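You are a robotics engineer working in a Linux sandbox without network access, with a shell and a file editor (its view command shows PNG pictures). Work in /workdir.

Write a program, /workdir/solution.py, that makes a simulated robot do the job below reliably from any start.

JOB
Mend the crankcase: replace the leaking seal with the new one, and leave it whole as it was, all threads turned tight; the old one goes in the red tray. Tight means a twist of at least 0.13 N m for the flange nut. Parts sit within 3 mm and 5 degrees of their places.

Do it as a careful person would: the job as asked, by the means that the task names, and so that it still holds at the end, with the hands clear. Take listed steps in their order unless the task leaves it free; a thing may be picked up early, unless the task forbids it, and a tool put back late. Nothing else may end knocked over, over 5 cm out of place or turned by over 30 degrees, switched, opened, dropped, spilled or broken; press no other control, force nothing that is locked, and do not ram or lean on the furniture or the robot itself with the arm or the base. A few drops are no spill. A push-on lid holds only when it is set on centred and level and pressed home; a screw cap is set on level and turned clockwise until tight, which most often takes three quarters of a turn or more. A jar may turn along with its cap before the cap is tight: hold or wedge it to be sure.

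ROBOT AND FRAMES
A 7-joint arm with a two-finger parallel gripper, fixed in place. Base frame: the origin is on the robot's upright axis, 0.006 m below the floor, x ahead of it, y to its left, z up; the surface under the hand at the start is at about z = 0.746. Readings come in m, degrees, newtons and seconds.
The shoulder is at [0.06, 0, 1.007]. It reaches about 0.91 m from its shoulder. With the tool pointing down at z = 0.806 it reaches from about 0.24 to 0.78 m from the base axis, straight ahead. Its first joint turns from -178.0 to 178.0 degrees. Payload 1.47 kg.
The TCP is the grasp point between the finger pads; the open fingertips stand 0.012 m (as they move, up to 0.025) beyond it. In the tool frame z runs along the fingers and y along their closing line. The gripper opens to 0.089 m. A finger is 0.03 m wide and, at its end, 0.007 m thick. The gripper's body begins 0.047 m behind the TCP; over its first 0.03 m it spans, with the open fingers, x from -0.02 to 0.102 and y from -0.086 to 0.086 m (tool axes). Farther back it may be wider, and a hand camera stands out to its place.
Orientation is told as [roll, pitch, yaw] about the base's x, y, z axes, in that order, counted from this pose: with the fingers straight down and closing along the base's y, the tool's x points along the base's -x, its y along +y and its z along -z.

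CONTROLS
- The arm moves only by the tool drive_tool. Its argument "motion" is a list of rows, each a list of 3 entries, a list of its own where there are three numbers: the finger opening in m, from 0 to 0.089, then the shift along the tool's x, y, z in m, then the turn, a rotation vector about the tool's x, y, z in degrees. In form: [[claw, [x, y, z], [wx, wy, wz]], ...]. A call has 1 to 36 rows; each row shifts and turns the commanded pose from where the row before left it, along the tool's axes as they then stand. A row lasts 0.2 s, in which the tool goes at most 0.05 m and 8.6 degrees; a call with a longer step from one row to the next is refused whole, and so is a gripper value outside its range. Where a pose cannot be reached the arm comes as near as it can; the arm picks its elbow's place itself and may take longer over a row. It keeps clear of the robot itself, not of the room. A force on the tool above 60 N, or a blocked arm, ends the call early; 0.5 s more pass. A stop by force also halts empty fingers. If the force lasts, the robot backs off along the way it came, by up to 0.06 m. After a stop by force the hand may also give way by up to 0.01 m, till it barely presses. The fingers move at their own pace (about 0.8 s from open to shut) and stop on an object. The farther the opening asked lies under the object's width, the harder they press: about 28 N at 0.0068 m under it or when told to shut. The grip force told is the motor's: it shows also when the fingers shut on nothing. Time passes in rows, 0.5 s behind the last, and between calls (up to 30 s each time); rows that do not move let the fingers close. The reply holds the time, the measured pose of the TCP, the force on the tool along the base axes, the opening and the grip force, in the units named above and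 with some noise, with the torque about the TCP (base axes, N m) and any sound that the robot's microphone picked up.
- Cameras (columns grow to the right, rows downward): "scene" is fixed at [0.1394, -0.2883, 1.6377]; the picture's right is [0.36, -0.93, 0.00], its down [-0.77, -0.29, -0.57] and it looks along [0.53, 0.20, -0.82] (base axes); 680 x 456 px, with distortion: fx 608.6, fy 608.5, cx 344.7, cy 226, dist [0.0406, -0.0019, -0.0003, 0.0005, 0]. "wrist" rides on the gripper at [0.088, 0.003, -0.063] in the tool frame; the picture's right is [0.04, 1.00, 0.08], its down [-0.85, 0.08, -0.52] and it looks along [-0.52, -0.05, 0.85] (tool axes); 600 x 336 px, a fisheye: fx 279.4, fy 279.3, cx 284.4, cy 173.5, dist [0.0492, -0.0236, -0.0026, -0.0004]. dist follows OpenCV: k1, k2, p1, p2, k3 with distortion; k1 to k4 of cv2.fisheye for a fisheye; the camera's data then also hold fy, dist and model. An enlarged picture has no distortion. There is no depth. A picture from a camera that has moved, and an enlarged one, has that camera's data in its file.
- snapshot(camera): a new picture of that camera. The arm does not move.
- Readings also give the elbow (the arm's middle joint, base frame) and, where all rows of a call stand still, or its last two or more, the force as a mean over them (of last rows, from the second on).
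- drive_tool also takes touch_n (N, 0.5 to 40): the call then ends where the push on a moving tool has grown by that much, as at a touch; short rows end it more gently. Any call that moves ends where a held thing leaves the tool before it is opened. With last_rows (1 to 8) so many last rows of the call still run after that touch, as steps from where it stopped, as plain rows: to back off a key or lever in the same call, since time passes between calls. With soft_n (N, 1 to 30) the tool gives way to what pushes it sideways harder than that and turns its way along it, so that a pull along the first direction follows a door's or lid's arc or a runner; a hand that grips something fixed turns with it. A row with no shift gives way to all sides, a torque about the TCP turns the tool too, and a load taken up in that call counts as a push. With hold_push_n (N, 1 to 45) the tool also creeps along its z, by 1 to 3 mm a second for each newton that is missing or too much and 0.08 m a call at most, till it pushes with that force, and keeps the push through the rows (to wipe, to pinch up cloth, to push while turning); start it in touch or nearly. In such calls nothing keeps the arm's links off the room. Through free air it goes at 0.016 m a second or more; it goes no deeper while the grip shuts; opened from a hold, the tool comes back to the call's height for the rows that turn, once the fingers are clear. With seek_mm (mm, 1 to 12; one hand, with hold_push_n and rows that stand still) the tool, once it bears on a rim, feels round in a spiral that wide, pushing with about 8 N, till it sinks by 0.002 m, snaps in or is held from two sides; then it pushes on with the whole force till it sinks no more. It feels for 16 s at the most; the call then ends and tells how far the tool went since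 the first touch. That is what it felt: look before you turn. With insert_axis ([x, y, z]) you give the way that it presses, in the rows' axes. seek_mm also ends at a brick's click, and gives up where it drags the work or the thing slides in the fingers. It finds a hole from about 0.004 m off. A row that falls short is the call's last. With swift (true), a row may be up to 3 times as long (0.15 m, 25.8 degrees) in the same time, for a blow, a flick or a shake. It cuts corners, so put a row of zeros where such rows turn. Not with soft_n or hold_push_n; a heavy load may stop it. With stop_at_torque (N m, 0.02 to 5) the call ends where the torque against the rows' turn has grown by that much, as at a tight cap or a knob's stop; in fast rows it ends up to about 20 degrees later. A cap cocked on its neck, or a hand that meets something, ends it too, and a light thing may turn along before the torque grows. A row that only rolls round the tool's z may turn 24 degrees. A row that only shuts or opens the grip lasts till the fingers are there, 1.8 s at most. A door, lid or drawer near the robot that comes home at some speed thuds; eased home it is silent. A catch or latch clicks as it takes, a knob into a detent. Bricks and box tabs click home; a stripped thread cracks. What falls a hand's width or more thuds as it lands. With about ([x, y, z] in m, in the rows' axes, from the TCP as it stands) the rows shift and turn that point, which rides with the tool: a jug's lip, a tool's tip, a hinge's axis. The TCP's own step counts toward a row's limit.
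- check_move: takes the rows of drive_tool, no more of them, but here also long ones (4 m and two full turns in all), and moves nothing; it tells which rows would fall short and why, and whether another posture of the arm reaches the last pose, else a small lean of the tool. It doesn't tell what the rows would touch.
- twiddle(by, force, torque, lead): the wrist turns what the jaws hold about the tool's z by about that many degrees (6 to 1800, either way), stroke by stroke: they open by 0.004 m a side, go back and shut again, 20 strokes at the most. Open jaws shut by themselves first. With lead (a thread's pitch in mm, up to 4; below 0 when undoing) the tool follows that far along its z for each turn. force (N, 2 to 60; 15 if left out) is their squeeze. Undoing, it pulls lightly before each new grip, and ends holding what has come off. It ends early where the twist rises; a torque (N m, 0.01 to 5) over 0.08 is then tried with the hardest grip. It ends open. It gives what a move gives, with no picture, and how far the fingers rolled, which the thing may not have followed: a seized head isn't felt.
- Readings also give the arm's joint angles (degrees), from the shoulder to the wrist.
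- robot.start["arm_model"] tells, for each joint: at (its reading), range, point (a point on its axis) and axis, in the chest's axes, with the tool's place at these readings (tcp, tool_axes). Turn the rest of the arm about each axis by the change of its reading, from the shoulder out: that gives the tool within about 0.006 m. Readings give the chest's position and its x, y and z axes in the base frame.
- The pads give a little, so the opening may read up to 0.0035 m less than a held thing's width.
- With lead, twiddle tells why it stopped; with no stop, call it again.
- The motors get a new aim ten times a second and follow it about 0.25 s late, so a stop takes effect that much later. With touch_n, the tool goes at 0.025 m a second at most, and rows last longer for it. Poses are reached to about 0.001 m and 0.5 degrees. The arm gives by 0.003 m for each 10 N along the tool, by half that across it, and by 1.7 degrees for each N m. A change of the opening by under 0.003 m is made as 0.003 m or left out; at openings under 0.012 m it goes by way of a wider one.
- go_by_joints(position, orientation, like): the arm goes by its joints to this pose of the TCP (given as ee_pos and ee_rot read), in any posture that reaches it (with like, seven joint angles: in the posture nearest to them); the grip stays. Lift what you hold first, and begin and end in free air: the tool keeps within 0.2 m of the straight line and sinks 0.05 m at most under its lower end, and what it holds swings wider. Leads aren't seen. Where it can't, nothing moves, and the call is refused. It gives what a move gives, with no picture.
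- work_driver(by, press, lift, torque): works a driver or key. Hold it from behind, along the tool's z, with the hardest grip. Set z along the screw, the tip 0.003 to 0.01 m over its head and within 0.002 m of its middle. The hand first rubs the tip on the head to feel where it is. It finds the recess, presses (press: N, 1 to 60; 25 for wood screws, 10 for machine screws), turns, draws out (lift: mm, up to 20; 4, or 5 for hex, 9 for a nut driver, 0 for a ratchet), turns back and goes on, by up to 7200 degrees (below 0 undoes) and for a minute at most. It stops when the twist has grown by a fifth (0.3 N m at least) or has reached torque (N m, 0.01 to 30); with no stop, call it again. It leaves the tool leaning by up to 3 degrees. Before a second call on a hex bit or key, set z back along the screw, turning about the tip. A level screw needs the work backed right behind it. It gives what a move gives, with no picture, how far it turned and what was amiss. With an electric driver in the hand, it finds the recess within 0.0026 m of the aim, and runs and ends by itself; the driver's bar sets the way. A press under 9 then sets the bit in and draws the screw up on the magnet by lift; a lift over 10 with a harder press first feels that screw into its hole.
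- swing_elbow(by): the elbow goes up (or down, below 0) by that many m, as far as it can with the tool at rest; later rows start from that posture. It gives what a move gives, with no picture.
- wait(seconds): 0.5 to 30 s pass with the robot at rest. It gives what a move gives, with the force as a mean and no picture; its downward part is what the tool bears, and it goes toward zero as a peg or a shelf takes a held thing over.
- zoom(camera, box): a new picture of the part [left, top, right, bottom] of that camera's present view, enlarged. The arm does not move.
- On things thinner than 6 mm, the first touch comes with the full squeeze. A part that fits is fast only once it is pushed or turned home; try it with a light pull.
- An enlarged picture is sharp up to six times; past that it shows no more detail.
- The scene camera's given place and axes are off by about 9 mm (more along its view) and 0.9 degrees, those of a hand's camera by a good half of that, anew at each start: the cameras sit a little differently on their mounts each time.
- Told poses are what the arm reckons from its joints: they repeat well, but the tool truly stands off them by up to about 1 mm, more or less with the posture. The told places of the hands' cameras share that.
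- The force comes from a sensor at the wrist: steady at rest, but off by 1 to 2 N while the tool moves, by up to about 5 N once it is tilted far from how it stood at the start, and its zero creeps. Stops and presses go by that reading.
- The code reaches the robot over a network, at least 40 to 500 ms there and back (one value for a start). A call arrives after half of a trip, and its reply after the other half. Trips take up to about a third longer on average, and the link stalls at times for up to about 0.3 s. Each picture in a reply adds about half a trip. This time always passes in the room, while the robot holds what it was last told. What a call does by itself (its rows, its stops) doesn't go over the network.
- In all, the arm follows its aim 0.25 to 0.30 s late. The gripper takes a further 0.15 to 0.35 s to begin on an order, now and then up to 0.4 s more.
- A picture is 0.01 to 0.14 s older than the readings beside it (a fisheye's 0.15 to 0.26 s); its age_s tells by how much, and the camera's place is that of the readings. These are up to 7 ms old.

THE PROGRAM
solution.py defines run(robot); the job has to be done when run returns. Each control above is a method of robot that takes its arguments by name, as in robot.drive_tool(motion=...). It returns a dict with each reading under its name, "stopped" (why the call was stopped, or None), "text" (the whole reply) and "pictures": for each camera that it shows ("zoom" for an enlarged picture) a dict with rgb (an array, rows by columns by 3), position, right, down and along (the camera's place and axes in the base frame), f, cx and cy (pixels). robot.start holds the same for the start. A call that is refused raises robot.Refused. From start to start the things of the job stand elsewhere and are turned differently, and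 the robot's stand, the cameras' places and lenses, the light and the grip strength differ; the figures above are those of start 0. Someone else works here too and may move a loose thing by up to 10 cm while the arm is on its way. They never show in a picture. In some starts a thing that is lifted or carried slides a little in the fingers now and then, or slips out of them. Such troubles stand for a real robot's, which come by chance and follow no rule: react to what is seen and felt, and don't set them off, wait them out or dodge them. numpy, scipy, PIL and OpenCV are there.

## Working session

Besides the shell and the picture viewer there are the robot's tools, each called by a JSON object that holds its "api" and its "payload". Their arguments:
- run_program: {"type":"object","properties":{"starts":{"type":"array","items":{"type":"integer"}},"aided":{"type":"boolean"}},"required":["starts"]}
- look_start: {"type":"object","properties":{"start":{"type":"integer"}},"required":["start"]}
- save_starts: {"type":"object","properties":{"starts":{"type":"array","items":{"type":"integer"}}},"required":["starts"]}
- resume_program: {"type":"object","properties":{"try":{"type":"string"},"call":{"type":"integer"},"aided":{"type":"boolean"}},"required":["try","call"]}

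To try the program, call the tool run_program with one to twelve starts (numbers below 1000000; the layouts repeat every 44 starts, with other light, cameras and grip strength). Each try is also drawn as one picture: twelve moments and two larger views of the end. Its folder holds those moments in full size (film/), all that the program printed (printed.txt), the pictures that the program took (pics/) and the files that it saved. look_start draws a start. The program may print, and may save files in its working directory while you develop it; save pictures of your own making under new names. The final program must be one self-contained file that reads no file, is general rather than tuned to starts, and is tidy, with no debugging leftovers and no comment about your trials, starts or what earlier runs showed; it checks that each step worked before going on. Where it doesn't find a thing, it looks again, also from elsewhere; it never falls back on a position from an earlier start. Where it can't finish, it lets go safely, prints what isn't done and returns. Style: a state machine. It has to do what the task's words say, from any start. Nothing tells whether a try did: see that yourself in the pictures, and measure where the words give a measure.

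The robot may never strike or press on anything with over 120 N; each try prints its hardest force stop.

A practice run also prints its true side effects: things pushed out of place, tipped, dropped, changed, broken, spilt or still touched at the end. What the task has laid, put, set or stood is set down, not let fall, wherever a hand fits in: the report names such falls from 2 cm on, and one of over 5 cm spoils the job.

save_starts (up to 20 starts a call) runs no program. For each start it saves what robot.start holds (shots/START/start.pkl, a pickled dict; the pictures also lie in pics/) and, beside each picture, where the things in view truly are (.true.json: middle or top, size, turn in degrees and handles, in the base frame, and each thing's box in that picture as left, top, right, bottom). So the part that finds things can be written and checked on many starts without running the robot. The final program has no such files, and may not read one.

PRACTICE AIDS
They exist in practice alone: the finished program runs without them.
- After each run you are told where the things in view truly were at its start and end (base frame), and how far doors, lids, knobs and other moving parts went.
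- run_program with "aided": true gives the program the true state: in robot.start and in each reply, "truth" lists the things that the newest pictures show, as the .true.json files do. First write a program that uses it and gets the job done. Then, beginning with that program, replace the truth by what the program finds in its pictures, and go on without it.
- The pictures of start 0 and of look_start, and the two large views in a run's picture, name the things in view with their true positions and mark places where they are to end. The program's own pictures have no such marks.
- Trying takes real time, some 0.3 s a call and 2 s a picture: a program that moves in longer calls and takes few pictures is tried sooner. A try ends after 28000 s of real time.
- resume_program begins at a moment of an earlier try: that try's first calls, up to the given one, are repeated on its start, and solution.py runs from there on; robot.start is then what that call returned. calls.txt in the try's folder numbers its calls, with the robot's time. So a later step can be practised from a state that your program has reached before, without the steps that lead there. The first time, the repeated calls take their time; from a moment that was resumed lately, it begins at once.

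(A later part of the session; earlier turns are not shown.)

```bash
cd /workdir && cat src/35_models.py src/40_spot.py src/50_arm.py
```

```text
# ---------------------------------------------------------------- the parts, at their nominal size

STUD_CIRCLE = 88.5 * MM
STUD_BEARINGS = (0, 120, 240)
STUD = 3.8 * MM, 100.9 * MM          # radius, and height of the top over the table
SHAFT = 10.4 * MM, 135 * MM
THREAD_LEAD = 1.25 * MM
SHORTEST_THREAD = 5.5 * MM
FIRM_SQUEEZE, LIGHT_SQUEEZE = 8 * MM, 2.5 * MM
LABEL_HEIGHT, PUMP_TOP = 176.2 * MM, 177.2 * MM
TRAY_FLOOR, TRAY_RIM, PLATE_TOP = 4 * MM, 21 * MM, 12 * MM
PLATE = np.array([[-87, -102], [106, 131]]) * MM
LEAFLET_WIDTH, LEAFLET_DEPTH, LEAFLET_HEIGHT = 0.41, 0.145, 0.25
BRASS_MARKS = [heading(a) * STUD_CIRCLE + UP * 0.097 for a in STUD_BEARINGS] + [
    np.array([-0.031, 0, 0.163]), np.array([-0.083, 0, 0.03])]
# Bulks are upright cylinders (x, y, radius, top) that enclose a thing.
CASTING_BULK = np.array([(0, 0, 80, 68), (0, 0, 25, 78), (0, 0, 11, 135), (50, 87, 45, 66), (-83, 0, 12, 42)]
                        + [(*heading(a)[:2] * 88.5, r, top) for a in STUD_BEARINGS
                           for r, top in ((15, 73), (4, 101))]) * MM


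@dataclass(eq=False)
class Kind:
    name: str
    outline: Outline
    bulk: np.ndarray
    seat: float                      # height of its underside over the table when fitted
    post: tuple                      # what it is slid over
    pinch: np.ndarray                # the point between the finger pads
    width: float                     # across the pinch
    bite: float                      # how far the fingertips go past the pinch
    gap: float = 12 * MM             # how much wider the fingers open
    squeeze: float = FIRM_SQUEEZE    # how much narrower they shut
    period: float = 0.0              # the turn after which it looks the same; 0 if round
    sides: tuple = tuple(range(0, 360, 15))    # where the camera may point while it is gripped
    soft: bool = False               # whether it squashes when it is not on its post
    fallen: bool = False             # whether this is the shape of a part that has fallen over


def label_edges(z):
    return polygon([(6.8, 16.15, z), (-6.8, 16.15, z), (-6.8, -16.15, z), (6.8, -16.15, z)], 14)


def pump_outline():
    """The label, and the two feet that the camera sees from the side at which the pump is gripped."""
    curves = label_edges(103.2)
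    for angle in (0, 240):
        foot = heading(angle)[:2] * STUD_CIRCLE / MM
        curves += [ring(4.4, 10.7, centre=foot, count=20),
                   ring(10.5, 10, centre=foot, arc=(angle - 90, angle + 90), count=16)]
    return Outline(curves, np.array([(0, 0, 27, 20, 70), (0, 0, 21, 70, 102)]) * MM)


def seal_kind(name, squeeze):
    outline = Outline([ring(19.25, 13.5, count=72), ring(14.3, 13.5), ring(13.25, 13.5)])
    return Kind(name, outline, np.array([(0, 0, 19.3, 13.5)]) * MM, 73.5 * MM, SHAFT,
                UP * 9.5 * MM, 38.7 * MM, 3.7 * MM, 13 * MM, squeeze, soft=True)


def fallen_nut(rest, top, period, sides):
    """A nut that has come to the pose `rest`; it is pinched across its flange."""
    corners = [heading(angle) * 7.25 for angle in range(30, 391, 60)]
    curves = [ring(8, 0, "bottom"), ring(4.7, 0, "bottom", count=24), ring(8, 0, "side"), ring(8, 1.6, "side"),
              ring(4.08, 10.6, count=24)]
    for a, b in zip(corners, corners[1:]):
        flat = heading(bearing(a + b))
        curves += [line(a + UP * 10.6, b + UP * 10.6, 6, facing) for facing in (flat, UP)]
        curves += [line(corner + UP * 3, corner + UP * 10.6, 6, flat) for corner in (a, b)]
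    outline = Outline([(rest.outer(points), along @ rest.R.T, facing @ rest.R.T) for points, along, facing in curves])
    return replace(NUT, outline=outline, bulk=np.array([(0, 0, 8.1, top)]) * MM, pinch=rest.outer(UP * 0.8 * MM),
                   width=16 * MM, bite=4 * MM, period=period, sides=sides, fallen=True)


LABEL = Outline(label_edges(0))
LEAFLET = Outline([line((145 * up, 0, 250 * up), (145 * up, 410, 250 * up), 16) for up in (0, 0.46, 0.9, 1)]
                  + [line((0, y, 0), (145, y, 250), 10) for y in (0, 107, 205, 303, 410)])
NUT = Kind("nut", Outline(polygon([heading(a) * 7.25 + UP * 10.6 for a in range(0, 360, 60)], 8)
                          + [ring(4.08, 10.6), ring(8.0, 0, "side")]),
           np.array([(0, 0, 8.1, 10.6)]) * MM, 91.2 * MM, STUD, UP * 6.3 * MM, 12.7 * MM, 3 * MM,
           gap=9 * MM, squeeze=14 * MM, period=60, sides=tuple(range(0, 360, 60)))
SPACER = Kind("spacer", Outline([ring(9.55, 7.3, count=60), ring(4.95, 7.6, count=36),
                                 ring(4.25, 6.8, count=36), ring(9.55, 0.4, "side")]),
              np.array([(0, 0, 9.5, 7.5)]) * MM, 83.7 * MM, STUD, UP * 3.8 * MM, 19 * MM, 2.2 * MM)
PUMP = Kind("pump", pump_outline(),
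            np.array([(0, 0, 38, 104), (-32, 0, 16, 102)]
                     + [(*heading(a)[:2] * out, 14, top) for a in STUD_BEARINGS
                        for out, top in ((45, 45), (66, 28), (88.5, 11))]) * MM,
            73 * MM, SHAFT, np.array([-13, 0, 94]) * MM, 64 * MM, 5.5 * MM,
            gap=25 * MM, squeeze=13 * MM, period=360, sides=(-90,))
SHIELD = Kind("splash shield", Outline([ring(27.05, 24, count=72), ring(11.05, 24), ring(27, 0, "side", count=72)]),
              np.array([(0, 0, 27.2, 24)]) * MM, 67.3 * MM, SHAFT, UP * 15 * MM, 54.5 * MM, 6 * MM, 16 * MM)
OLD_SEAL = seal_kind("leaking seal", FIRM_SQUEEZE)
NEW_SEAL = seal_kind("new seal", LIGHT_SQUEEZE)
FALLEN_NUTS = [fallen_nut(Pose(np.array([-5, 0, 8]) * MM, turn([0, tilt, 0]) @ turn(UP * roll)), 16, 360, (0, 180))
               for tilt, roll in ((102, 0), (97, 15), (93, 30), (97, 45))]
FALLEN_NUTS += [fallen_nut(Pose(UP * 10.6 * MM, turn([0, 180, 0])), 10.6, 60, NUT.sides)]


# ---------------------------------------------------------------- spotting things from afar

CELL = 3 * MM
PLAN = np.stack(np.meshgrid(np.arange(-0.45, 1.0, CELL), np.arange(-0.95, 0.95, CELL), [0.0],
                            indexing="ij"), -1)[:, :, 0]
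BRASS, BLUE, RED = np.array([(0, 1, 1), (0, -1, 0), (0, 0.5, -1)], np.float32)    # weights of the colour channels


def plan_cell(point):
    cell = np.round((np.asarray(point) - PLAN[0, 0])[..., :2] / CELL).astype(int)
    return tuple(np.moveaxis(np.clip(cell, 0, np.array(PLAN.shape[:2]) - 1), -1, 0))


def from_above(view, z):
    """The picture's colour channels laid on the plan at height z, and which cells it shows."""
    points = PLAN + UP * z
    return sample(view.channels(0.8), view.project(points)), view.shows(points)


def local_mean(values, shown, size):
    blurred = [cv2.GaussianBlur(v.astype(np.float32), (0, 0), size / CELL) for v in (values * shown, shown)]
    return blurred[0] / np.maximum(blurred[1], 1e-3)


def spot_crankcase(view, table):
    """Poses that put the crankcase's brass marks round a grey body, each with its score (up to 1)."""
    layers = {}
    for z in {mark[2] for mark in BRASS_MARKS}:
        colours, shown = from_above(view, table + z)
        yellow = colours @ BRASS
        spots = local_mean(yellow, shown, 4 * MM) - local_mean(yellow, shown, 13 * MM)
        spots = 0.7 * ndimage.maximum_filter(spots * shown, 3) + 0.3 * ndimage.maximum_filter(spots * shown, 5)
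        layers[z] = np.tanh(spots / 0.2)
    colours, shown = from_above(view, table + 0.06)
    yellow = colours @ BRASS
    grey = np.tanh((local_mean(yellow, shown, 0.09) - local_mean(yellow, shown, 0.04)) / 0.06) * shown
    rated = []
    for yaw in range(-180, 180, 3):
        score = 2 * grey
        for mark in BRASS_MARKS:
            score += np.roll(layers[mark[2]], -np.round(turn(UP * yaw) @ mark / CELL).astype(int)[:2], (0, 1))
        cell = np.unravel_index(score.argmax(), score.shape)
        rated.append((score[cell] / (2 + len(BRASS_MARKS)), upright(at_height(PLAN[cell], table), yaw)))
    return rated


def peaks(values, least, apart, count=3):
    """The plan's points with the highest values, each with its value."""
    tops = (values == ndimage.maximum_filter(values, int(apart / CELL))) & (values > least)
    return sorted(zip(values[tops], PLAN[tops]), key=lambda peak: -peak[0])[:count]


def spot_patches(view, z, tint, size, least):
    """Places at height z with a patch of that tint and size, each with its strength."""
    colours, shown = from_above(view, z)
    patch = local_mean(colours @ tint, shown, size) - local_mean(colours @ tint, shown, 4 * size)
    return peaks(patch * shown, least, 6 * size, 8)


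def spot_trays(view, table):
    """Poses and sizes of the red patches that have a tray's shape, the reddest first."""
    colours, shown = from_above(view, table + 0.7 * TRAY_RIM)
    red = colours @ RED
    inside, around = local_mean(red, shown, 0.015), local_mean(red, shown, 0.2)
    for _, point in peaks((inside - around) * shown, 0.18, 0.15):
        cell = plan_cell(point)
        patches, _ = ndimage.label(ndimage.binary_fill_holes(shown & (red > (inside[cell] + around[cell]) / 2)))
        cells = PLAN[patches == patches[cell]][:, :2]
        middle, sides, angle = cv2.minAreaRect(cells.astype(np.float32))
        if 0.065 < min(sides) < 0.125 and 0.09 < max(sides) < 0.16:
            yield upright([*middle, table], angle), np.array(sides)


def spot_leaflet(view, case):
    """The pose of the leaflet's lower right corner, looked for round the crankcase, and its score."""
    guesses = [case @ upright([0.2, 0, 0], yaw) for yaw in range(-24, 25, 4)]
    pose = search(view, LEAFLET, guesses, grid(0.3, 8 * MM), 8 * MM)[0]
    return agreement(view, LEAFLET, pose, 3.0)[0], pose


def spot_bare_table(views, case):
    """The cells of the plan that some picture shows as plain, in one sheet with the crankcase's surroundings."""
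    plain = np.zeros(PLAN.shape[:2], bool)
    for view in views:
        colours, shown = from_above(view, case.p[2])
        shown = ndimage.binary_erosion(shown, iterations=3)
        contrast = np.linalg.norm([ndimage.gaussian_gradient_magnitude(colours[..., i], 1) for i in range(3)], axis=0)
        smooth = shown & (ndimage.maximum_filter(contrast, 5) < max(0.035, 3.5 * np.median(contrast[shown])))
        sheets, _ = ndimage.label(smooth)
        beside = smooth & (abs(box_distance(case.inner(PLAN), *PLATE) - 0.03) < 0.015)
        plain |= (np.bincount(sheets[beside], minlength=sheets.max() + 1) > 200)[sheets]
    return plain


# ---------------------------------------------------------------- the arm and its cameras

STILL = [0.0, 0.0, 0.0]


class Trouble(Exception):
    """A step did not go as it should."""


class Arm:
    """Drives the arm, and keeps its latest readings and the pose it was last told to take."""

    def __init__(self, robot):
        self.robot = robot
        self.heard = ""
        self.read(robot.start)
        self.aim, self.claw = self.pose, min(self.width, WIDEST)

    def read(self, reply):
        axes = Rotation.from_euler("xyz", reply["ee_rot"], degrees=True).as_matrix()
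        self.pose = Pose(reply["ee_pos"], axes @ FINGERS_DOWN)
        self.force = np.array(reply["contact_force"])
        self.twist = reply["ft_torque"][2]
        self.width, self.grip_force = reply["width"], reply["gripper_force"]
        self.swivel = reply["joint angles"][2]
        self.heard += str(reply.get("heard") or "")
        return reply.get("stopped")

    def drive(self, rows, **stops):
        """Run the rows; returns why they were cut short, or None."""
        for first in range(0, len(rows), 36):
            stopped = self.read(self.robot.drive_tool(motion=rows[first:first + 36], **stops))
            if stopped and "left the tool" in stopped:
                self.aim = self.pose
                raise Trouble("the part slipped out of the fingers")
            if stopped:
                return stopped
        return None

    def follow(self, poses, **stops):
        steps = [a.inverse() @ b for a, b in zip([self.aim] + poses, poses)]
        stopped = self.drive([[self.claw, step.p.round(7).tolist(), turn_vector(step.R).round(5).tolist()]
                              for step in steps], **stops)
        self.aim = poses[-1]
        return stopped

    def move(self, *goals):
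        """Go through free air by way of the goals and come to rest; what is left over trims the next move."""
        poses, goals = [], [reachable(goal) for goal in goals]
        for start, goal in zip((self.aim, *goals), goals):
            sinking = start.p[2] - goal.p[2] > flat_distance(start.p, goal.p)
            poses += way(start, goal, 0.018 if sinking else 0.04) + [goal]
        stopped = self.follow(poses + [goals[-1]])
        if stopped or np.linalg.norm(self.pose.p - self.aim.p) > 0.008:
            self.aim = self.pose
            raise Trouble(f"the arm did not get there ({stopped or 'out of reach'})")
        self.aim = blend(self.aim, self.pose, 0.4)

    def align(self, goal):
        """Go to the goal, and again while the readings show the hand to be off it."""
        goal = reachable(goal)
        for _ in range(3):
            self.move(goal)
            if flat_distance(self.pose.p, goal.p) < 0.55 * MM and abs(wrap(self.pose.yaw - goal.yaw)) < 0.25:
                break

    def feel(self, goal, force, step=2 * MM):
        """Go slowly up or down to the goal; returns True if the push grew by `force` on the way."""
        start, goal = self.aim, reachable(goal)
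        stopped = self.follow(way(start, goal, step, eased=False), touch_n=force)
        if stopped:
            self.aim = blend(start, goal, np.clip((self.pose.p - start.p)[2] / (goal.p - start.p)[2], 0, 1))
        return bool(stopped)

    def wiggle(self, goal):
        """Creep to the goal, turning to and fro about the tool's axis."""
        poses = [blend(self.aim, goal, row / 36) @ upright(STILL, 16 * np.sin(row * np.pi / 6)) for row in range(1, 37)]
        if self.follow(poses, touch_n=15):
            self.aim = self.pose

    def seek(self):
        """Feel round with the held part for the way over the tip it bears on, and let it down from there."""
        self.drive([[self.claw, STILL, STILL]] * 3, hold_push_n=8, seek_mm=5)
        self.aim = self.pose

    def unfold(self, goal):
        """Go to the goal by the joints, into the posture with the elbow up."""
        angles = Rotation.from_matrix(goal.R @ FINGERS_DOWN).as_euler("xyz", degrees=True)
        stopped = self.read(self.robot.go_by_joints(
            position=goal.p.tolist(), orientation=angles.tolist(),
            like=[outward(goal.p), 20, 0, 100, 0, 80, outward(goal.p) - wrist_angles(goal)[1]]))
        self.aim = self.pose if stopped else goal
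        if stopped:
            raise Trouble(f"the arm did not get there ({stopped})")
        self.move(goal)

    def grip(self, width):
        self.claw = float(np.clip(width, 0, WIDEST))
        self.drive([[self.claw, STILL, STILL]] * 2)

    def roll(self, angle, step=20, **stops):
        """Turn clockwise about the tool's axis; returns True if a stop ended it."""
        count = int(np.ceil(abs(angle) / step)) or 1
        stopped = self.drive([[self.claw, STILL, [0, 0, angle / count]]] * count, **stops)
        if stopped:
            angle = wrap(self.aim.yaw - self.pose.yaw)
        self.aim = self.aim @ Pose(STILL, turn(UP * angle))
        return bool(stopped)

    def strokes(self, angle, opening, climbs):
        """For each climb: open, swing back rising by it, shut as before and turn clockwise by `angle`.

        Returns True if it ended early because the thing has become hard to turn.
        """
        slack, shut, opened = self.twist, [self.claw, STILL, STILL], [opening, STILL, STILL]
        back, ahead = [0, 0, -angle / 3], [0, 0, angle / 3]
        for first in range(0, len(climbs), 3):
            rows = []
            for climb in climbs[first:first + 3]:
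                rise = (UP * climb @ self.aim.R).tolist()
                rows += [opened, [opening, rise, back], [opening, STILL, back], [opening, STILL, back], opened]
                rows += [shut] + [[self.claw, STILL, ahead]] * 3 + [shut]
                self.aim = self.aim.shifted(UP * climb)
            stopped = self.drive(rows)
            if stopped:
                self.aim = self.pose
                raise Trouble(f"turning was cut short ({stopped})")
            if (self.twist - slack) * np.sign(angle) > 0.07:
                return True
        return False


class Eyes:
    """Takes pictures, and keeps how the hand's camera truly sits on the hand."""

    def __init__(self, robot, arm):
        self.robot, self.arm = robot, arm
        self.lens = robot.snapshot(camera="wrist")["pictures"]["wrist"]
        self.mount = self.told_mount = arm.pose.inverse() @ told_pose(self.lens)

    def from_hand(self, picture):
        tool = told_pose(picture) @ self.told_mount.inverse()
        return View(picture, tool @ self.mount, tool, self.arm.width)

    def overhead(self, place, side, lean=20):
        """The tool pose that brings the camera to the place; at the usual lean it looks about straight down."""
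        axes = hand_axes(side, lean)
        return Pose(place - axes @ self.mount.p, axes)

    def scene(self):
        return View(self.robot.snapshot(camera="scene")["pictures"]["scene"])

    def wide(self):
        return self.from_hand(self.robot.snapshot(camera="wrist")["pictures"]["wrist"])

    def close_up(self, points, margin):
        """An enlarged picture of the points and a margin round them."""
        view = View(self.lens, self.arm.pose @ self.mount)
        size = np.array(view.rgb.shape[1::-1])
        pixels = view.project(points)
        half = np.ptp(pixels, axis=0).max() / 2 + margin / MM * view.pixels_per_mm(points.mean(0))
        half = np.clip(half, 50, size[1] / 2)
        middle = np.clip((pixels.min(0) + pixels.max(0)) / 2, half, size - half)
        box = np.concatenate([middle - half, middle + half]).round(1).tolist()
        return self.from_hand(self.robot.zoom(camera="wrist", box=box)["pictures"]["zoom"])

    def calibrate(self, sightings, case, top):
        """Fit the camera's mount and the crankcase's pose and scale together; returns the latter two.

        A sighting is (view, point as seen, that point on the nominal crankcase); `top` is the
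        height at which the pump's top was felt.
        """
        rays = np.array([view.pose.inner(seen) for view, seen, _ in sightings])
        rays /= np.linalg.norm(rays, axis=1, keepdims=True)
        doubts = np.array([6, 6, 6, 0.4, 0.4, 0.4, 30, 30, 2, 4])

        def unpack(values):
            scale = 1 + values[9] / 100
            pose = case.nudged(np.array([*values[6:8], 0, 0, 0, values[8]]))
            return self.told_mount.nudged(values[:6]), pose.at(top - PUMP_TOP * scale), scale

        def misses(values):
            mount, pose, scale = unpack(values)
            points = [(view.tool @ mount).inner(pose.outer(point * scale)) for view, _, point in sightings]
            return np.concatenate([np.cross(points, rays).ravel() / (0.2 * MM), values / doubts])

        fit = least_squares(misses, np.zeros(10))
        if np.abs(fit.fun).max() > 6:
            raise Trouble("the views of the crankcase do not agree")
        self.mount, case, scale = unpack(fit.x)
        return case, scale
```

```bash
cd /workdir && cat src/60_bench.py src/65_match.py
```

```text
# ---------------------------------------------------------------- what is known of the bench

class Part:
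    """One loose part: where it belongs, where it was last seen, and how it lies in the hand."""

    def __init__(self, kind, case, scale, stud=None):
        self.proper, self.scale, self.name = kind, scale, kind.name
        self.lie_as(kind)
        place = np.zeros(3) if stud is None else heading(stud) * STUD_CIRCLE
        self.seat = case @ upright((place + UP * kind.seat) * scale, stud or 0)
        self.side = self.seat.yaw + kind.sides[0]
        self.post_top = case.p[2] + kind.post[1] * scale
        self.posts = [(case.outer((heading(angle) * out + UP * top) * scale), radius * scale + 0.2 * MM)
                      for angle, out, (radius, top) in [(0, 0, SHAFT)] + [(a, STUD_CIRCLE, STUD) for a in STUD_BEARINGS]]
        self.pose = self.seat
        self.hold = None
        self.fast = True                 # whether it sits home in the crankcase
        self.laid = False                # whether the hand has set it down in the tray
        self.thread = 0.0                # how far a nut has been screwed up from its seat

    def lie_as(self, kind):
        """Take the shape of that kind: the part's proper one, or one that it has when fallen over."""
        self.kind = kind
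        self.outline, self.bulk = kind.outline.scaled(self.scale), kind.bulk * self.scale
        self.width, self.pinch = kind.width * self.scale, kind.pinch * self.scale
        self.opening = min(WIDEST, self.width + kind.gap)
        self.height = self.bulk[:, 3].max()
        self.radius = (np.hypot(self.bulk[:, 0], self.bulk[:, 1]) + self.bulk[:, 2]).max()

    def on_post(self, pose=None):
        pose = pose or self.pose
        return flat_distance(pose.p, self.seat.p) < 5 * MM and pose.p[2] < self.post_top + 2.5 * MM

    @property
    def squeeze(self):
        return LIGHT_SQUEEZE if self.kind.soft and not self.on_post() else self.kind.squeeze

    @property
    def slant(self):
        """By how many degrees the fingers that hold it lean toward the camera's side when it is level."""
        return np.degrees(np.arcsin(self.hold.R[0, 2]))

    def outline_in(self, view, pose):
        """Its outline as the fingers squash it, with the shaft and the studs that hide some of it."""
        outline, posts = self.outline, list(self.outline.posts)
        if self.on_post(pose):
            posts += [(*pose.inner(tip)[:2], radius, 0, pose.inner(tip)[2]) for tip, radius in self.posts]
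        squash = min(1, view.width / self.width) if self.kind.soft else 1
        return Outline([(outline.points * [1, squash, 1], outline.tangents, outline.facing)], posts)

    def surface(self):
        """Points round its bulk, in its own frame."""
        return np.array([heading(angle) * radius + (x, y, z) for x, y, radius, top in self.bulk
                         for z in (0, top) for angle in range(0, 360, 30)])

    def grasp(self, side, lean=0.0, floor=-np.inf):
        """The tool pose that pinches it with the camera toward `side`, the fingertips clear of `floor`."""
        axes = hand_axes(side, lean)
        pinch = self.pose.outer(self.pinch)
        slope = axes[2, 0]
        aside = -5 * MM if self.kind.fallen and lean < 0 else np.clip(-20 * MM * slope, -8 * MM, 8 * MM)
        room = pinch[2] - floor - 1.2 * MM - 15 * MM * abs(slope) - aside * slope
        bite = min(self.kind.bite, room / -axes[2, 2])
        return Pose(pinch - axes @ [aside, 0, tip_reach(self.width) - bite], axes)


class Bench:
    """The crankcase and what stands round it; tells where the hand and the parts have room."""

    def __init__(self, case, scale):
        self.case, self.scale, self.table = case, scale, case.p[2]
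        self.nuts, self.spacers = ([Part(kind, case, scale, stud) for stud in STUD_BEARINGS] for kind in (NUT, SPACER))
        self.pump, self.shield, self.old_seal, self.new_seal = (
            Part(kind, case, scale) for kind in (PUMP, SHIELD, OLD_SEAL, NEW_SEAL))
        self.new_seal.pose, self.new_seal.fast = None, False
        self.parts = [*self.nuts, *self.spacers, self.pump, self.shield, self.old_seal, self.new_seal]
        self.leaflet = self.tray = self.tray_size = None
        self.bare = np.ones(PLAN.shape[:2], bool)

    def standing(self, without=None):
        return [part for part in self.parts if part.pose and not part.hold and part is not without]

    def in_tray(self, points, margin=0.0):
        return box_distance(self.tray.inner(points), -self.tray_size / 2, self.tray_size / 2) < -margin

    def ground(self, points):
        """The points let down on the table, the tray's floor or the crankcase's plate."""
        tops = PLATE_TOP * self.scale * (box_distance(self.case.inner(points), *PLATE * self.scale) < 0)
        if self.tray:
            tops = np.maximum(tops, TRAY_FLOOR * self.in_tray(points))
        return points + (self.table + tops - points[..., 2])[..., None] * UP

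    def heights(self, points, margin, without=None):
        """How high the known things stand within `margin` of each point."""
        tops = PLATE_TOP * self.scale * (box_distance(self.case.inner(points), *PLATE * self.scale) < margin)
        if self.tray:
            outside = box_distance(self.tray.inner(points), -self.tray_size / 2, self.tray_size / 2)
            tops = np.maximum(tops, TRAY_RIM * (abs(outside + 2 * MM) < margin + 2 * MM))
        if self.leaflet:
            local = self.leaflet.inner(points)
            slope = np.clip((local[..., 0] + 2 * margin) / LEAFLET_DEPTH, 0, 1) * LEAFLET_HEIGHT
            near = box_distance(local, np.zeros(2), np.array([2 * LEAFLET_DEPTH, LEAFLET_WIDTH])) < 2 * margin
            tops = np.maximum(tops, slope * near)
        tops = tops + self.table
        bulks = [(self.case, CASTING_BULK * self.scale)] + [(part.pose, part.bulk) for part in self.standing(without)]
        for pose, bulk in bulks:
            for x, y, radius, top in bulk:
                ends = pose.outer([[x, y, 0], [x, y, top]])
                tilted = np.sin(np.radians(pose.tilt))
                near = np.linalg.norm((points - ends.mean(0))[..., :2], axis=-1) < radius + margin + tilted * top / 2
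                tops = np.maximum(tops, near * (ends[:, 2].max() + tilted * radius))
        return tops

    def vacant(self, points, margin, without):
        return self.heights(points, margin, without) < self.ground(points)[..., 2] + MM

    def clearance(self, points, margin, without=None):
        return float((points[..., 2] - self.heights(points, margin, without)).min())

    def raised(self, tool, width, without=None):
        """The tool pose, raised if need be till the hand is clear of everything."""
        return tool.shifted(UP * max(0, 8 * MM - self.clearance(tool.outer(hand_points(width)), 6 * MM, without)))

    def roomiest(self, choices, part):
        """Of (cost, tool pose) pairs, the pose in reach that is cheapest and leaves the hand most room."""
        hand, rated = hand_points(part.opening), []
        for cost, tool in choices:
            if in_reach(tool):
                points = tool.outer(hand)
                low = points[(points[:, 2] < self.table + 0.03)]
                cost += abs(wrist_angles(tool)[1] - outward(tool.p)) / 180
                cost += 3 * (~self.bare[plan_cell(low)]).sum() / (len(low) + 1)
                for margin, penalty in ((0.5 * MM, 50), (3 * MM, 6), (7 * MM, 2), (15 * MM, 1)):
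                    overlap = -self.clearance(points, margin, part)
                    cost += penalty * (1 + overlap / 0.02) * (overlap > 0)
                rated.append((cost, tool))
        if not rated:
            raise Trouble(f"the {part.name} or its place is out of reach")
        return min(rated, key=lambda pair: pair[0])[1]

    def grasp(self, part):
        """The tool pose that takes the part; a seal that is tilted on the shaft is pinched so as to level it."""
        if part.on_post():
            if part.kind.soft and part.pose.tilt > 3:
                return part.grasp(part.side + wrap(bearing(part.pose.R[:, 2]) + 90 - part.side, 180))
            period = part.kind.period
            turned = wrap(part.pose.yaw + part.kind.sides[0] - part.side, period) if period else 0
            return part.grasp(part.side + turned)
        floor = part.pose.outer(part.surface())[:, 2].min()
        wanted = -12 if part.kind.fallen else 0
        choices = [(4 * (lean != wanted) + abs(lean) / 30 + bool(side), part.grasp(part.pose.yaw + side, lean, floor))
                   for side in part.kind.sides for lean in range(-12, 37, 12)]
        return self.roomiest(choices, part)

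    def free_spot(self, part):
        """A spot of bare table in easy reach, with room round it for the part and the hand."""
        near = toward(part.seat.p, 0.42, 0.42, 0)
        room = ndimage.distance_transform_edt(self.bare) * CELL + 0.01
        room = np.minimum(room, box_distance(self.case.inner(PLAN), *PLATE * self.scale) - 0.01)
        for other in self.standing(part):
            place = self.free_spot(other) if other is self.pump and other.on_post() else other.pose.p
            extra = 0.02 * (PUMP in (other.kind, part.kind))
            room = np.minimum(room, np.linalg.norm((PLAN - place)[..., :2], axis=-1) - other.radius - extra)
        if self.tray:
            room = np.minimum(room, box_distance(self.tray.inner(PLAN), -self.tray_size / 2, self.tray_size / 2))
        out = np.linalg.norm((PLAN - SHOULDER)[..., :2], axis=-1)
        cost = np.linalg.norm((PLAN - near)[..., :2], axis=-1) + 20 * np.maximum(0, part.radius + 0.045 - room)
        cost += 10 * np.maximum(0, abs(out - 0.48) - 0.14) + 10 * np.maximum(0, 0.3 + part.radius - PLAN @ self.case.R[:, 0])
        cell = np.unravel_index(cost.argmin(), cost.shape)
        if room[cell] < part.radius + 0.015:
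            raise Trouble(f"there is no room on the bench for the {part.name}")
        return at_height(PLAN[cell], self.table)


# ---------------------------------------------------------------- recognising a part from close by

SURE_FIT, GOOD_FIT, FAIR_FIT = 0.78, 0.55, 0.42    # a fair one does where the fingers feel the part as well


def turned(pose, angles):
    return [pose @ upright(STILL, angle) for angle in angles]


def yaws(part, step, most=180):
    """Turns either way that shift the part's rim by `step` each, as far as it looks different."""
    pitch = np.degrees(step / part.radius)
    count = round(min(most, part.kind.period / 2) / pitch)
    return np.arange(-count, count + 1) * pitch


def rated_matches(view, part, guess, reach):
    """Scores and poses of the part within `reach` of the guess and as high as the guess."""
    outline, period = part.outline_in(view, guess), part.kind.period
    angles = yaws(part, 1.5 * MM, 6 if part.kind is PUMP else 180)
    step = max(0.5 * MM, reach / (15 if part.kind.fallen else 25))
    return [refine(view, outline, pose, [3, 3, 0, 0, 0, 10 * bool(period)])
            for pose in search(view, outline, turned(guess, angles), grid(reach, step), step)]


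def match(view, part, guess, reach, least=GOOD_FIT):
    """The part's pose near the guess, or None if it is not there."""
    return best(rated_matches(view, part, guess, reach), least)


def match_lying(view, part, reach):
    """The pose of a loose part near its last one, or None; it takes the shape in which it is seen to lie."""
    rated = []
    for kind in [part.proper] + FALLEN_NUTS * (part.proper is NUT):
        part.lie_as(kind)
        rated += [(score, (kind, pose)) for score, pose in rated_matches(view, part, part.pose, reach)]
        if best(rated, SURE_FIT):
            break
    kind, pose = best(rated, GOOD_FIT) or (part.proper, None)
    part.lie_as(kind)
    return pose


def match_on_post(view, part):
    """The part's pose anywhere along its post, where a seal may hang tilted, or None."""
    period = part.kind.period
    rises = np.arange(-MM, part.post_top - part.seat.p[2] + MM, 0.5 * MM)
    shifts = (rises[:, None, None] * UP + grid(0.5 * MM, 0.5 * MM)).reshape(-1, 3)
    level = turned(part.seat, yaws(part, 1.5 * MM, 0 if part.kind is PUMP else 180))
    tilted = [part.seat @ Pose(STILL, turn(heading(angle) * 8)) for angle in range(0, 360, 60)]
    rated = []
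    for guesses, play in [(level, 0)] + [(tilted, 5)] * part.kind.soft:
        for guess in search(view, part.outline, guesses, shifts, 0.5 * MM):
            score, pose = refine(view, part.outline_in(view, guess), guess, [1, 1, 0, play, play, 10 * bool(period)])
            rated.append((score - 0.01 * play, pose))
    return best(rated, GOOD_FIT)


def match_anywhere(view, part, places, step):
    """Scores and poses of the things that look like the part, standing at any of the places."""
    guesses = turned(upright(places[0]), yaws(part, 2 * step))
    rated = [refine(view, part.outline, pose, [3, 3, 0, 0, 0, 10 * bool(part.kind.period)], reaches=(5, 3, 2))
             for pose in search(view, part.outline, guesses, places - places[0], step, 12)]
    return [(score, pose) for score, pose in rated
            if pose is best((pair for pair in rated if flat_distance(pair[1].p, pose.p) < 0.01), 0.45)]


def match_held(view, part):
    """How the part lies in the fingers, or None if it is not seen there.

    One view does not tell the distance well, so a slide is taken to have gone along the fingers.
    """
    axes, guess = view.tool.R, view.tool @ part.hold
    pinch, outline, guesses = Pose(guess.outer(part.pinch), axes), part.outline_in(view, guess), []
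    for reach in (1, 10):
        swings = np.linspace(-2.5 * reach, 2.5 * reach, 2 * reach + 1) * min(1, 0.04 / part.height)
        swung = [pinch @ Pose(STILL, turn([0, swing, 0])) @ pinch.inverse() @ guess for swing in swings]
        guesses += search(view, outline, swung, grid(reach * MM, 0.8 * MM, [axes[:, 2], axes[:, 0]]), 0.8 * MM)
    slack = [2, 0.3, 2, 0.3, 5, 0.5 * bool(part.kind.period)]
    pose = best((refine(view, outline, pose, slack, axes) for pose in guesses), FAIR_FIT)
    if not pose:
        return None
    ray = pose.outer(part.pinch) - view.pose.p
    return view.tool.inverse() @ pose.shifted(-ray * pinch.inner(pose.outer(part.pinch))[0] / (ray @ axes[:, 0]))


def match_label(view, guess, reach, angles=(0,)):
    """The pose of the pump's label near a rough guess, or None."""
    ray = guess.p - view.pose.p
    ray /= np.linalg.norm(ray)
    shifts = grid(reach, 1.3 * MM)
    guesses = [pose for depth in (-24, -12, 0, 12, 24)
               for pose in search(view, LABEL, turned(guess.shifted(ray * depth * MM), angles), shifts, 1.3 * MM)]
    return best((refine(view, LABEL, pose, [5, 5, 10, 0, 0, 5], reaches=(12, 8, 5, 3)) for pose in guesses), 0.85)
```

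```bash
cd /workdir && sed -n 1,330p src/80_repair.py
```

```text
# ---------------------------------------------------------------- the job

TABLE_GUESS = 0.746
STROKE = 60
STROKE_LEAD = THREAD_LEAD * STROKE / 360
TIGHT, TIGHTEN_TO = 0.15, 0.19
HARDEST_PUSH = 50
TIP_OVER = 66                            # by so many degrees a fallen nut is turned to bring it on its next face
DETOUR = np.array([(90, -140, 140), (-120, -150, 100)]) * MM
MOST_TROUBLES, MOST_STATES = 8, 60       # in one step of the plan


class State(Enum):
    FIND_CRANKCASE = auto()
    MEASURE = auto()
    SURVEY = auto()
    NEXT_STEP = auto()
    LOCATE = auto()
    SEARCH = auto()
    GRIP = auto()
    UNSCREW = auto()
    LIFT = auto()
    PARK = auto()
    DISCARD = auto()
    FIT = auto()
    PRESS = auto()
    SCREW = auto()
    RECOVER = auto()
    GIVE_UP = auto()
    WITHDRAW = auto()
    DONE = auto()


class Repair:
    """The state machine. Each state is the method of its name and returns the next state.

    A step of the plan takes one part to its goal. LOCATE looks at that part before and after
    everything that is done to it, and picks the next state from where it is seen to be.
    """

    def __init__(self, robot):
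        self.robot = robot
        self.arm = Arm(robot)
        self.eyes = Eyes(robot, self.arm)
        self.state = State.FIND_CRANKCASE
        self.label = self.bench = self.part = self.goal = None
        self.plan, self.troubles = [], []
        self.visited = []

    def run(self):
        while self.state is not State.DONE:
            self.state = self.step()

    def step(self):
        self.visited.append(self.state)
        try:
            return getattr(self, self.state.name.lower())()
        except (Trouble, self.robot.Refused, ValueError, cv2.error) as trouble:
            self.troubles.append(str(trouble))
            return {State.GIVE_UP: State.WITHDRAW, State.WITHDRAW: State.DONE}.get(self.state, State.RECOVER)

    # ------------------------------------------------------------ getting to know the bench

    def find_crankcase(self):
        """Spot it from where the hand is, else from other places over the bench; confirm it by its label."""
        arm, eyes = self.arm, self.eyes
        for angle in (None, 0, -45, -90, 45):
            if angle is not None:
                arm.unfold(Pose(SHOULDER + heading(angle) * 0.4, hand_axes(angle + 150)).at(TABLE_GUESS + 0.37))
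            for rough in filter(None, [best(spot_crankcase(view, TABLE_GUESS), 0.62)
                                       for view in (eyes.wide(), eyes.scene())]):
                label = rough.shifted(UP * LABEL_HEIGHT)
                tool = eyes.overhead(label.outer([0.02, 0, 0.2]), label.yaw)
                if in_reach(tool):
                    arm.unfold(tool)
                    view = eyes.close_up(label.outer(LABEL.points), 0.07)
                    self.label = match_label(view, label, 0.07, range(-10, 11, 5))
                    if self.label:
                        return State.MEASURE
        raise Trouble("the crankcase was not found")

    def measure(self):
        """Look at the label and the nuts from several sides and feel the pump's top, to calibrate on them."""
        arm, eyes = self.arm, self.eyes
        label, sightings = self.label.at(TABLE_GUESS + LABEL_HEIGHT), []
        arm.claw = 0.0
        for side, place in ((0, (-35, 45, 95)), (0, (-35, -45, 95)), (-120, (-15, 0, 72)), (120, (-15, 0, 72)),
                            (0, (-15, 0, 72))):
            facing = label @ upright(STILL, side)
            arm.move(Pose(facing.outer(np.array(place) * MM), hand_axes(facing.yaw)))
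            view = eyes.close_up(self.label.outer(LABEL.points), 0.022)
            seen = match_label(view, self.label, 0.028)
            if not seen:
                raise Trouble("the pump's label was not seen")
            sightings.append((view, seen.p, UP * LABEL_HEIGHT))
        arm.move(Pose(np.mean([seen for _, seen, _ in sightings[2:]], 0), arm.aim.R).at(label.p[2] + 0.05))
        if not arm.feel(arm.aim.shifted(-UP * 0.07), 4):
            raise Trouble("the pump's top was not felt")
        top = arm.pose.p[2] - tip_reach(arm.width)
        arm.move(arm.aim.shifted(UP * 0.02))

        self.bench = Bench(*eyes.calibrate(sightings, label, top))
        for nut in sorted(self.bench.nuts, key=lambda nut: wrap(nut.side - label.yaw)):
            crown = self.bench.case.inner(nut.seat.p + UP * nut.height) / nut.scale
            for way_round in (1, -1):
                self.travel(self.above(nut.grasp(self.stroke_end(nut, way_round)), nut).shifted(UP * 0.01), nut.opening)
                view = eyes.close_up(nut.seat.outer(nut.outline.points), 8 * MM)
                seen = match(view, nut, nut.seat, 8 * MM)
                if not seen:
                    raise Trouble("one of the nuts was not seen")
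                sightings.append((view, seen.p + UP * nut.height, crown))
        self.bench = Bench(*eyes.calibrate(sightings, label, top))
        return State.SURVEY

    def survey(self):
        """Look round from above for the leaflet, the tray, the new seal and bare table; make the plan."""
        bench = self.bench
        views = list(self.look_round(bench.case.p))
        bench.bare = spot_bare_table(views, bench.case)
        bench.leaflet = best((spot_leaflet(view, bench.case) for view in views), 0.3)
        for view in views:
            self.note_tray(view)
        blue = best((strength - flat_distance(point, bench.case.p), point)
                    for view in views for strength, point in spot_patches(view, bench.table + 0.01, BLUE, 0.01, 0.25))
        bench.new_seal.pose = upright(bench.ground(bench.free_spot(bench.new_seal) if blue is None else blue))
        covers = [*bench.nuts, *bench.spacers, bench.pump, bench.shield]
        self.plan = [(part, State.PARK) for part in covers] + [(bench.old_seal, State.DISCARD)]
        self.plan += [(part, State.FIT) for part in (bench.new_seal, *covers[::-1])]
        return State.NEXT_STEP

    def look_round(self, point):
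        """Wide pictures from above the point, to its sides."""
        place = toward(point, 0.35, 0.53, self.bench.table + 0.39)
        for side, lean in ((-90, 0), (0, 20), (90, 0)):
            self.travel(self.eyes.overhead(place, outward(place) + side, lean), WIDEST)
            yield self.eyes.wide()

    def note_tray(self, view):
        """Take the tray's place from the picture if it shows one near the crankcase."""
        for pose, size in spot_trays(view, self.bench.table):
            if flat_distance(pose.p, self.bench.case.p) < 0.5:
                self.bench.tray, self.bench.tray_size = pose, size
                return True
        return False

    # ------------------------------------------------------------ moving about and looking

    def travel(self, goal, opening=None):
        """Go up, over everything on the way, and down to the goal."""
        arm, bench = self.arm, self.bench
        if abs(arm.swivel) > (90 if self.holding() else 40):
            self.raise_elbow(goal)
        load = [hand_points(arm.width), hand_points(opening or arm.width)]
        load = np.concatenate(load + [part.hold.outer(part.surface()) for part in bench.parts if part.hold])
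        direct = np.array([pose.outer(load) for pose in way(arm.aim, goal, 0.01, eased=False)])
        if np.linalg.norm((direct[-1] - arm.aim.outer(load))[:, :2], axis=1).max() < 0.02:
            z = max(arm.aim.p[2], goal.p[2])
        else:
            swept = np.array([pose.outer(load) for pose in way(arm.aim.at(0), goal.at(0), 0.01, eased=False)])
            z = max(0.015 - bench.clearance(swept, 0.012), bench.table + 0.06 - swept[..., 2].min())
        corners = [pose.at(z) for pose in (arm.aim, goal) if pose.p[2] < z - MM]
        arm.claw = opening or arm.claw
        arm.move(*corners, goal)

    def raise_elbow(self, goal):
        """Rise, and go high over the goal in such a way that the elbow, which has wandered aside, comes back up."""
        place = toward(goal.p, 0.4, 0.6, self.bench.table + 0.33)
        self.arm.move(self.arm.aim.at(place[2]))
        self.arm.unfold(Pose(place, hand_axes(wrist_angles(goal)[1])))

    def carry(self, goal):
        """Travel with the held part; to or from the stud behind the pump, go round the crankcase, not over it."""
        case = self.bench.case
        leaving, arriving = (flat_distance(pose.p, self.bench.nuts[0].seat.p) < 0.02 for pose in (self.arm.aim, goal))
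        if leaving != arriving:
            for corner in DETOUR if leaving else DETOUR[::-1]:
                self.travel(Pose(case.outer(corner), hand_axes(case.yaw)))
        self.travel(goal)

    def above(self, tool, part):
        """The tool pose raised till the hand is clear of the part, its post and what stands round it."""
        top = part.pose.outer(part.surface())[:, 2].max()
        top = max(top, part.post_top) + 0.012 if part.on_post() else top + 0.025
        tool = tool.shifted(UP * (top - tool.outer(hand_points(part.opening))[:, 2].min()))
        return tool if part.on_post() else self.bench.raised(tool, part.opening, part)

    def look_at(self, part):
        """Go above where the part is thought to be, ready to grip; returns its pose as seen, or None."""
        if part.kind.soft and part.on_post() and part.pose.p[2] > part.seat.p[2] + 6 * MM:
            return self.look_along_post(part)
        reach = 4 * MM if part.on_post() else 15 * MM
        self.travel(self.above(self.bench.grasp(part), part), part.opening)
        view = self.eyes.close_up(part.pose.outer(part.outline.points), reach)
        return match(view, part, part.pose, reach) if part.on_post() else match_lying(view, part, reach)

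    def look_along_post(self, part):
        """Go above the part's post; returns the part's pose if it is anywhere on it, or None."""
        self.travel(Pose(part.seat.p, hand_axes(part.side)).at(part.post_top + part.height + 0.04), part.opening)
        view = self.eyes.close_up(part.seat.outer(part.surface()), part.post_top - part.seat.p[2])
        return match_on_post(view, part)

    def look_down(self, part, middle):
        """Look from above at the bench round a point; returns the likeliest poses of the part there."""
        bench, step = self.bench, 3 * MM if part.kind is PUMP else 1.5 * MM
        places = bench.ground(middle + grid(0.115, step))
        out = np.linalg.norm((places - SHOULDER)[:, :2], axis=1)
        places = places[bench.vacant(places, 0, part) & (out > 0.22) & (out < 0.86)]
        eye = at_height(middle, bench.table + 0.26 + part.height)
        tools = [self.eyes.overhead(eye - heading(outward(eye)) * back, outward(eye) + side, lean)
                 for back, side, lean in ((0, 0, 20), (0, 140, 20), (0.1, 0, 40), (0.2, 0, 55))]
        tools = [tool for tool in tools if in_reach(tool)]
        if not tools or len(places) < 100:
            return []
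        self.travel(bench.raised(tools[0], WIDEST), WIDEST)
        view = self.eyes.close_up(places, part.radius)
        leads = match_anywhere(view, part, places, step)
        if part.proper is NUT:
            leads += [(FAIR_FIT + strength, upright(bench.ground(point)))
                      for strength, point in spot_patches(view, bench.table + 0.012, BRASS, 4 * MM, 0.12)
                      if bench.vacant(point, 5 * MM, part)]
        return [pose for _, pose in sorted(leads, key=lambda lead: -lead[0])[:4]]

    def look_in_hand(self):
        """See how the held part lies in the fingers; returns how far it has slid."""
        part = self.part
        points = part.hold.outer(part.outline.points)
        seen = match_held(self.eyes.close_up(self.arm.pose.outer(points), 7 * MM), part)
        if not seen:
            if self.arm.grip_force < 0.8:
                self.let_go()
            raise Trouble(f"the {part.name} is no longer seen in the fingers")
        slide = np.linalg.norm(seen.outer(part.outline.points) - points, axis=1).mean()
        if slide > 0.9 * MM or part.kind is PUMP:
            part.hold = seen
        return slide

    def holding(self):
        """Whether the fingers are still kept apart by the part they took."""
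        return bool(self.part and self.part.hold) and self.arm.width > self.arm.claw + 0.15 * self.part.squeeze

    def let_go(self, room=None):
        """Open the fingers, note where the part is left, and rise clear of it."""
        arm, part = self.arm, self.part
        if part.hold:
            pose, part.hold = arm.pose @ part.hold, None
            part.pose = upright(pose.p if part.on_post(pose) else self.bench.ground(pose.p), pose.yaw)
        arm.grip(part.width + room if room else part.opening)
        arm.move(arm.aim.at(max(arm.aim.p[2], self.above(arm.aim, part).p[2])))

    # ------------------------------------------------------------ choosing what to do

    def next_step(self):
        self.troubles, self.visited = [], []
        if not self.plan:
            print("Done: the new seal is in, the crankcase is whole and tight, the old seal is in the tray.")
            return State.WITHDRAW
        self.part, self.goal = self.plan.pop(0)
        return State.LOCATE

    def locate(self):
        part = self.part
        if len(self.visited) > MOST_STATES:
            self.troubles.append(f"the {part.name} does not stay where it is put")
            return State.GIVE_UP
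        seen = self.look_at(part)
        if not seen:
            return State.SEARCH
        moved = flat_distance(seen.p, part.pose.p)
        part.pose = seen
        if moved > 4 * MM:
            return State.LOCATE
        if self.goal is State.FIT and part.on_post():
            off = np.linalg.norm(seen.p - part.seat.p)
            if part.kind is NUT and not part.fast:
                return State.SCREW
            if part.kind is NEW_SEAL and not part.fast and off < 6 * MM:
                return State.PRESS
            if off < 2 * MM and seen.tilt < 3:
                return State.NEXT_STEP
        if self.goal is State.PARK and not part.on_post() and not part.kind.fallen:
            return State.NEXT_STEP
        if self.goal is State.DISCARD and part.laid:
            self.arm.move(self.arm.aim.at(self.bench.table + 0.16))
            if self.note_tray(self.eyes.wide()) and self.bench.in_tray(part.pose.p, 0.012):
                return State.NEXT_STEP
        return State.GRIP

    def search(self):
        """Look for a part that is not where it was left: along its post, then from above in wider circles."""
        part, lost = self.part, self.part.pose.p
        seen = flat_distance(lost, part.seat.p) < 0.03 and self.look_along_post(part)
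        if seen:
            part.pose = seen
            return State.LOCATE
        part.lie_as(part.proper)
        for offset in sorted(grid(0.33, 0.16), key=np.linalg.norm):
            for pose in self.look_down(part, lost + offset):
                part.pose = pose
                if self.look_at(part):
                    return State.LOCATE
        self.troubles.append(f"the {part.name} was not found where the hand can take it")
        return State.GIVE_UP

    # ------------------------------------------------------------ taking a part

    def close_on(self, part):
        """Go down round the part from above it and shut the fingers."""
        arm, grasp = self.arm, self.bench.grasp(part)
        self.travel(self.above(grasp, part), part.opening)
        if arm.feel(grasp, 7, 5 * MM):
            if arm.pose.p[2] > grasp.p[2] + MM:
                raise Trouble(f"the fingers met something on the way to the {part.name}")
            arm.move(arm.aim.shifted(UP * MM))
        arm.grip(part.width - part.squeeze)
        if not -3.5 * MM < arm.width - part.width < 2 * MM:
            raise Trouble(f"the fingers did not shut on the {part.name}")

    def grip(self):
        arm, part = self.arm, self.part
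        self.close_on(part)
        side = wrist_angles(arm.aim)[1]
        guess = upright(part.pose.p, side - part.kind.sides[0])
        view = self.eyes.close_up(guess.outer(part.outline.points), 6 * MM)
        seen = match(view, part, guess, 3 * MM, FAIR_FIT)
        if not seen:
            raise Trouble(f"the {part.name} was not seen between the fingers")
        part.pose, part.hold = seen, view.tool.inverse() @ seen
        if part.on_post() and part.fast and self.goal is not State.FIT:
            part.seat = upright(seen.p, seen.yaw if part.kind is PUMP else part.seat.yaw)
        if part.kind is OLD_SEAL:
```

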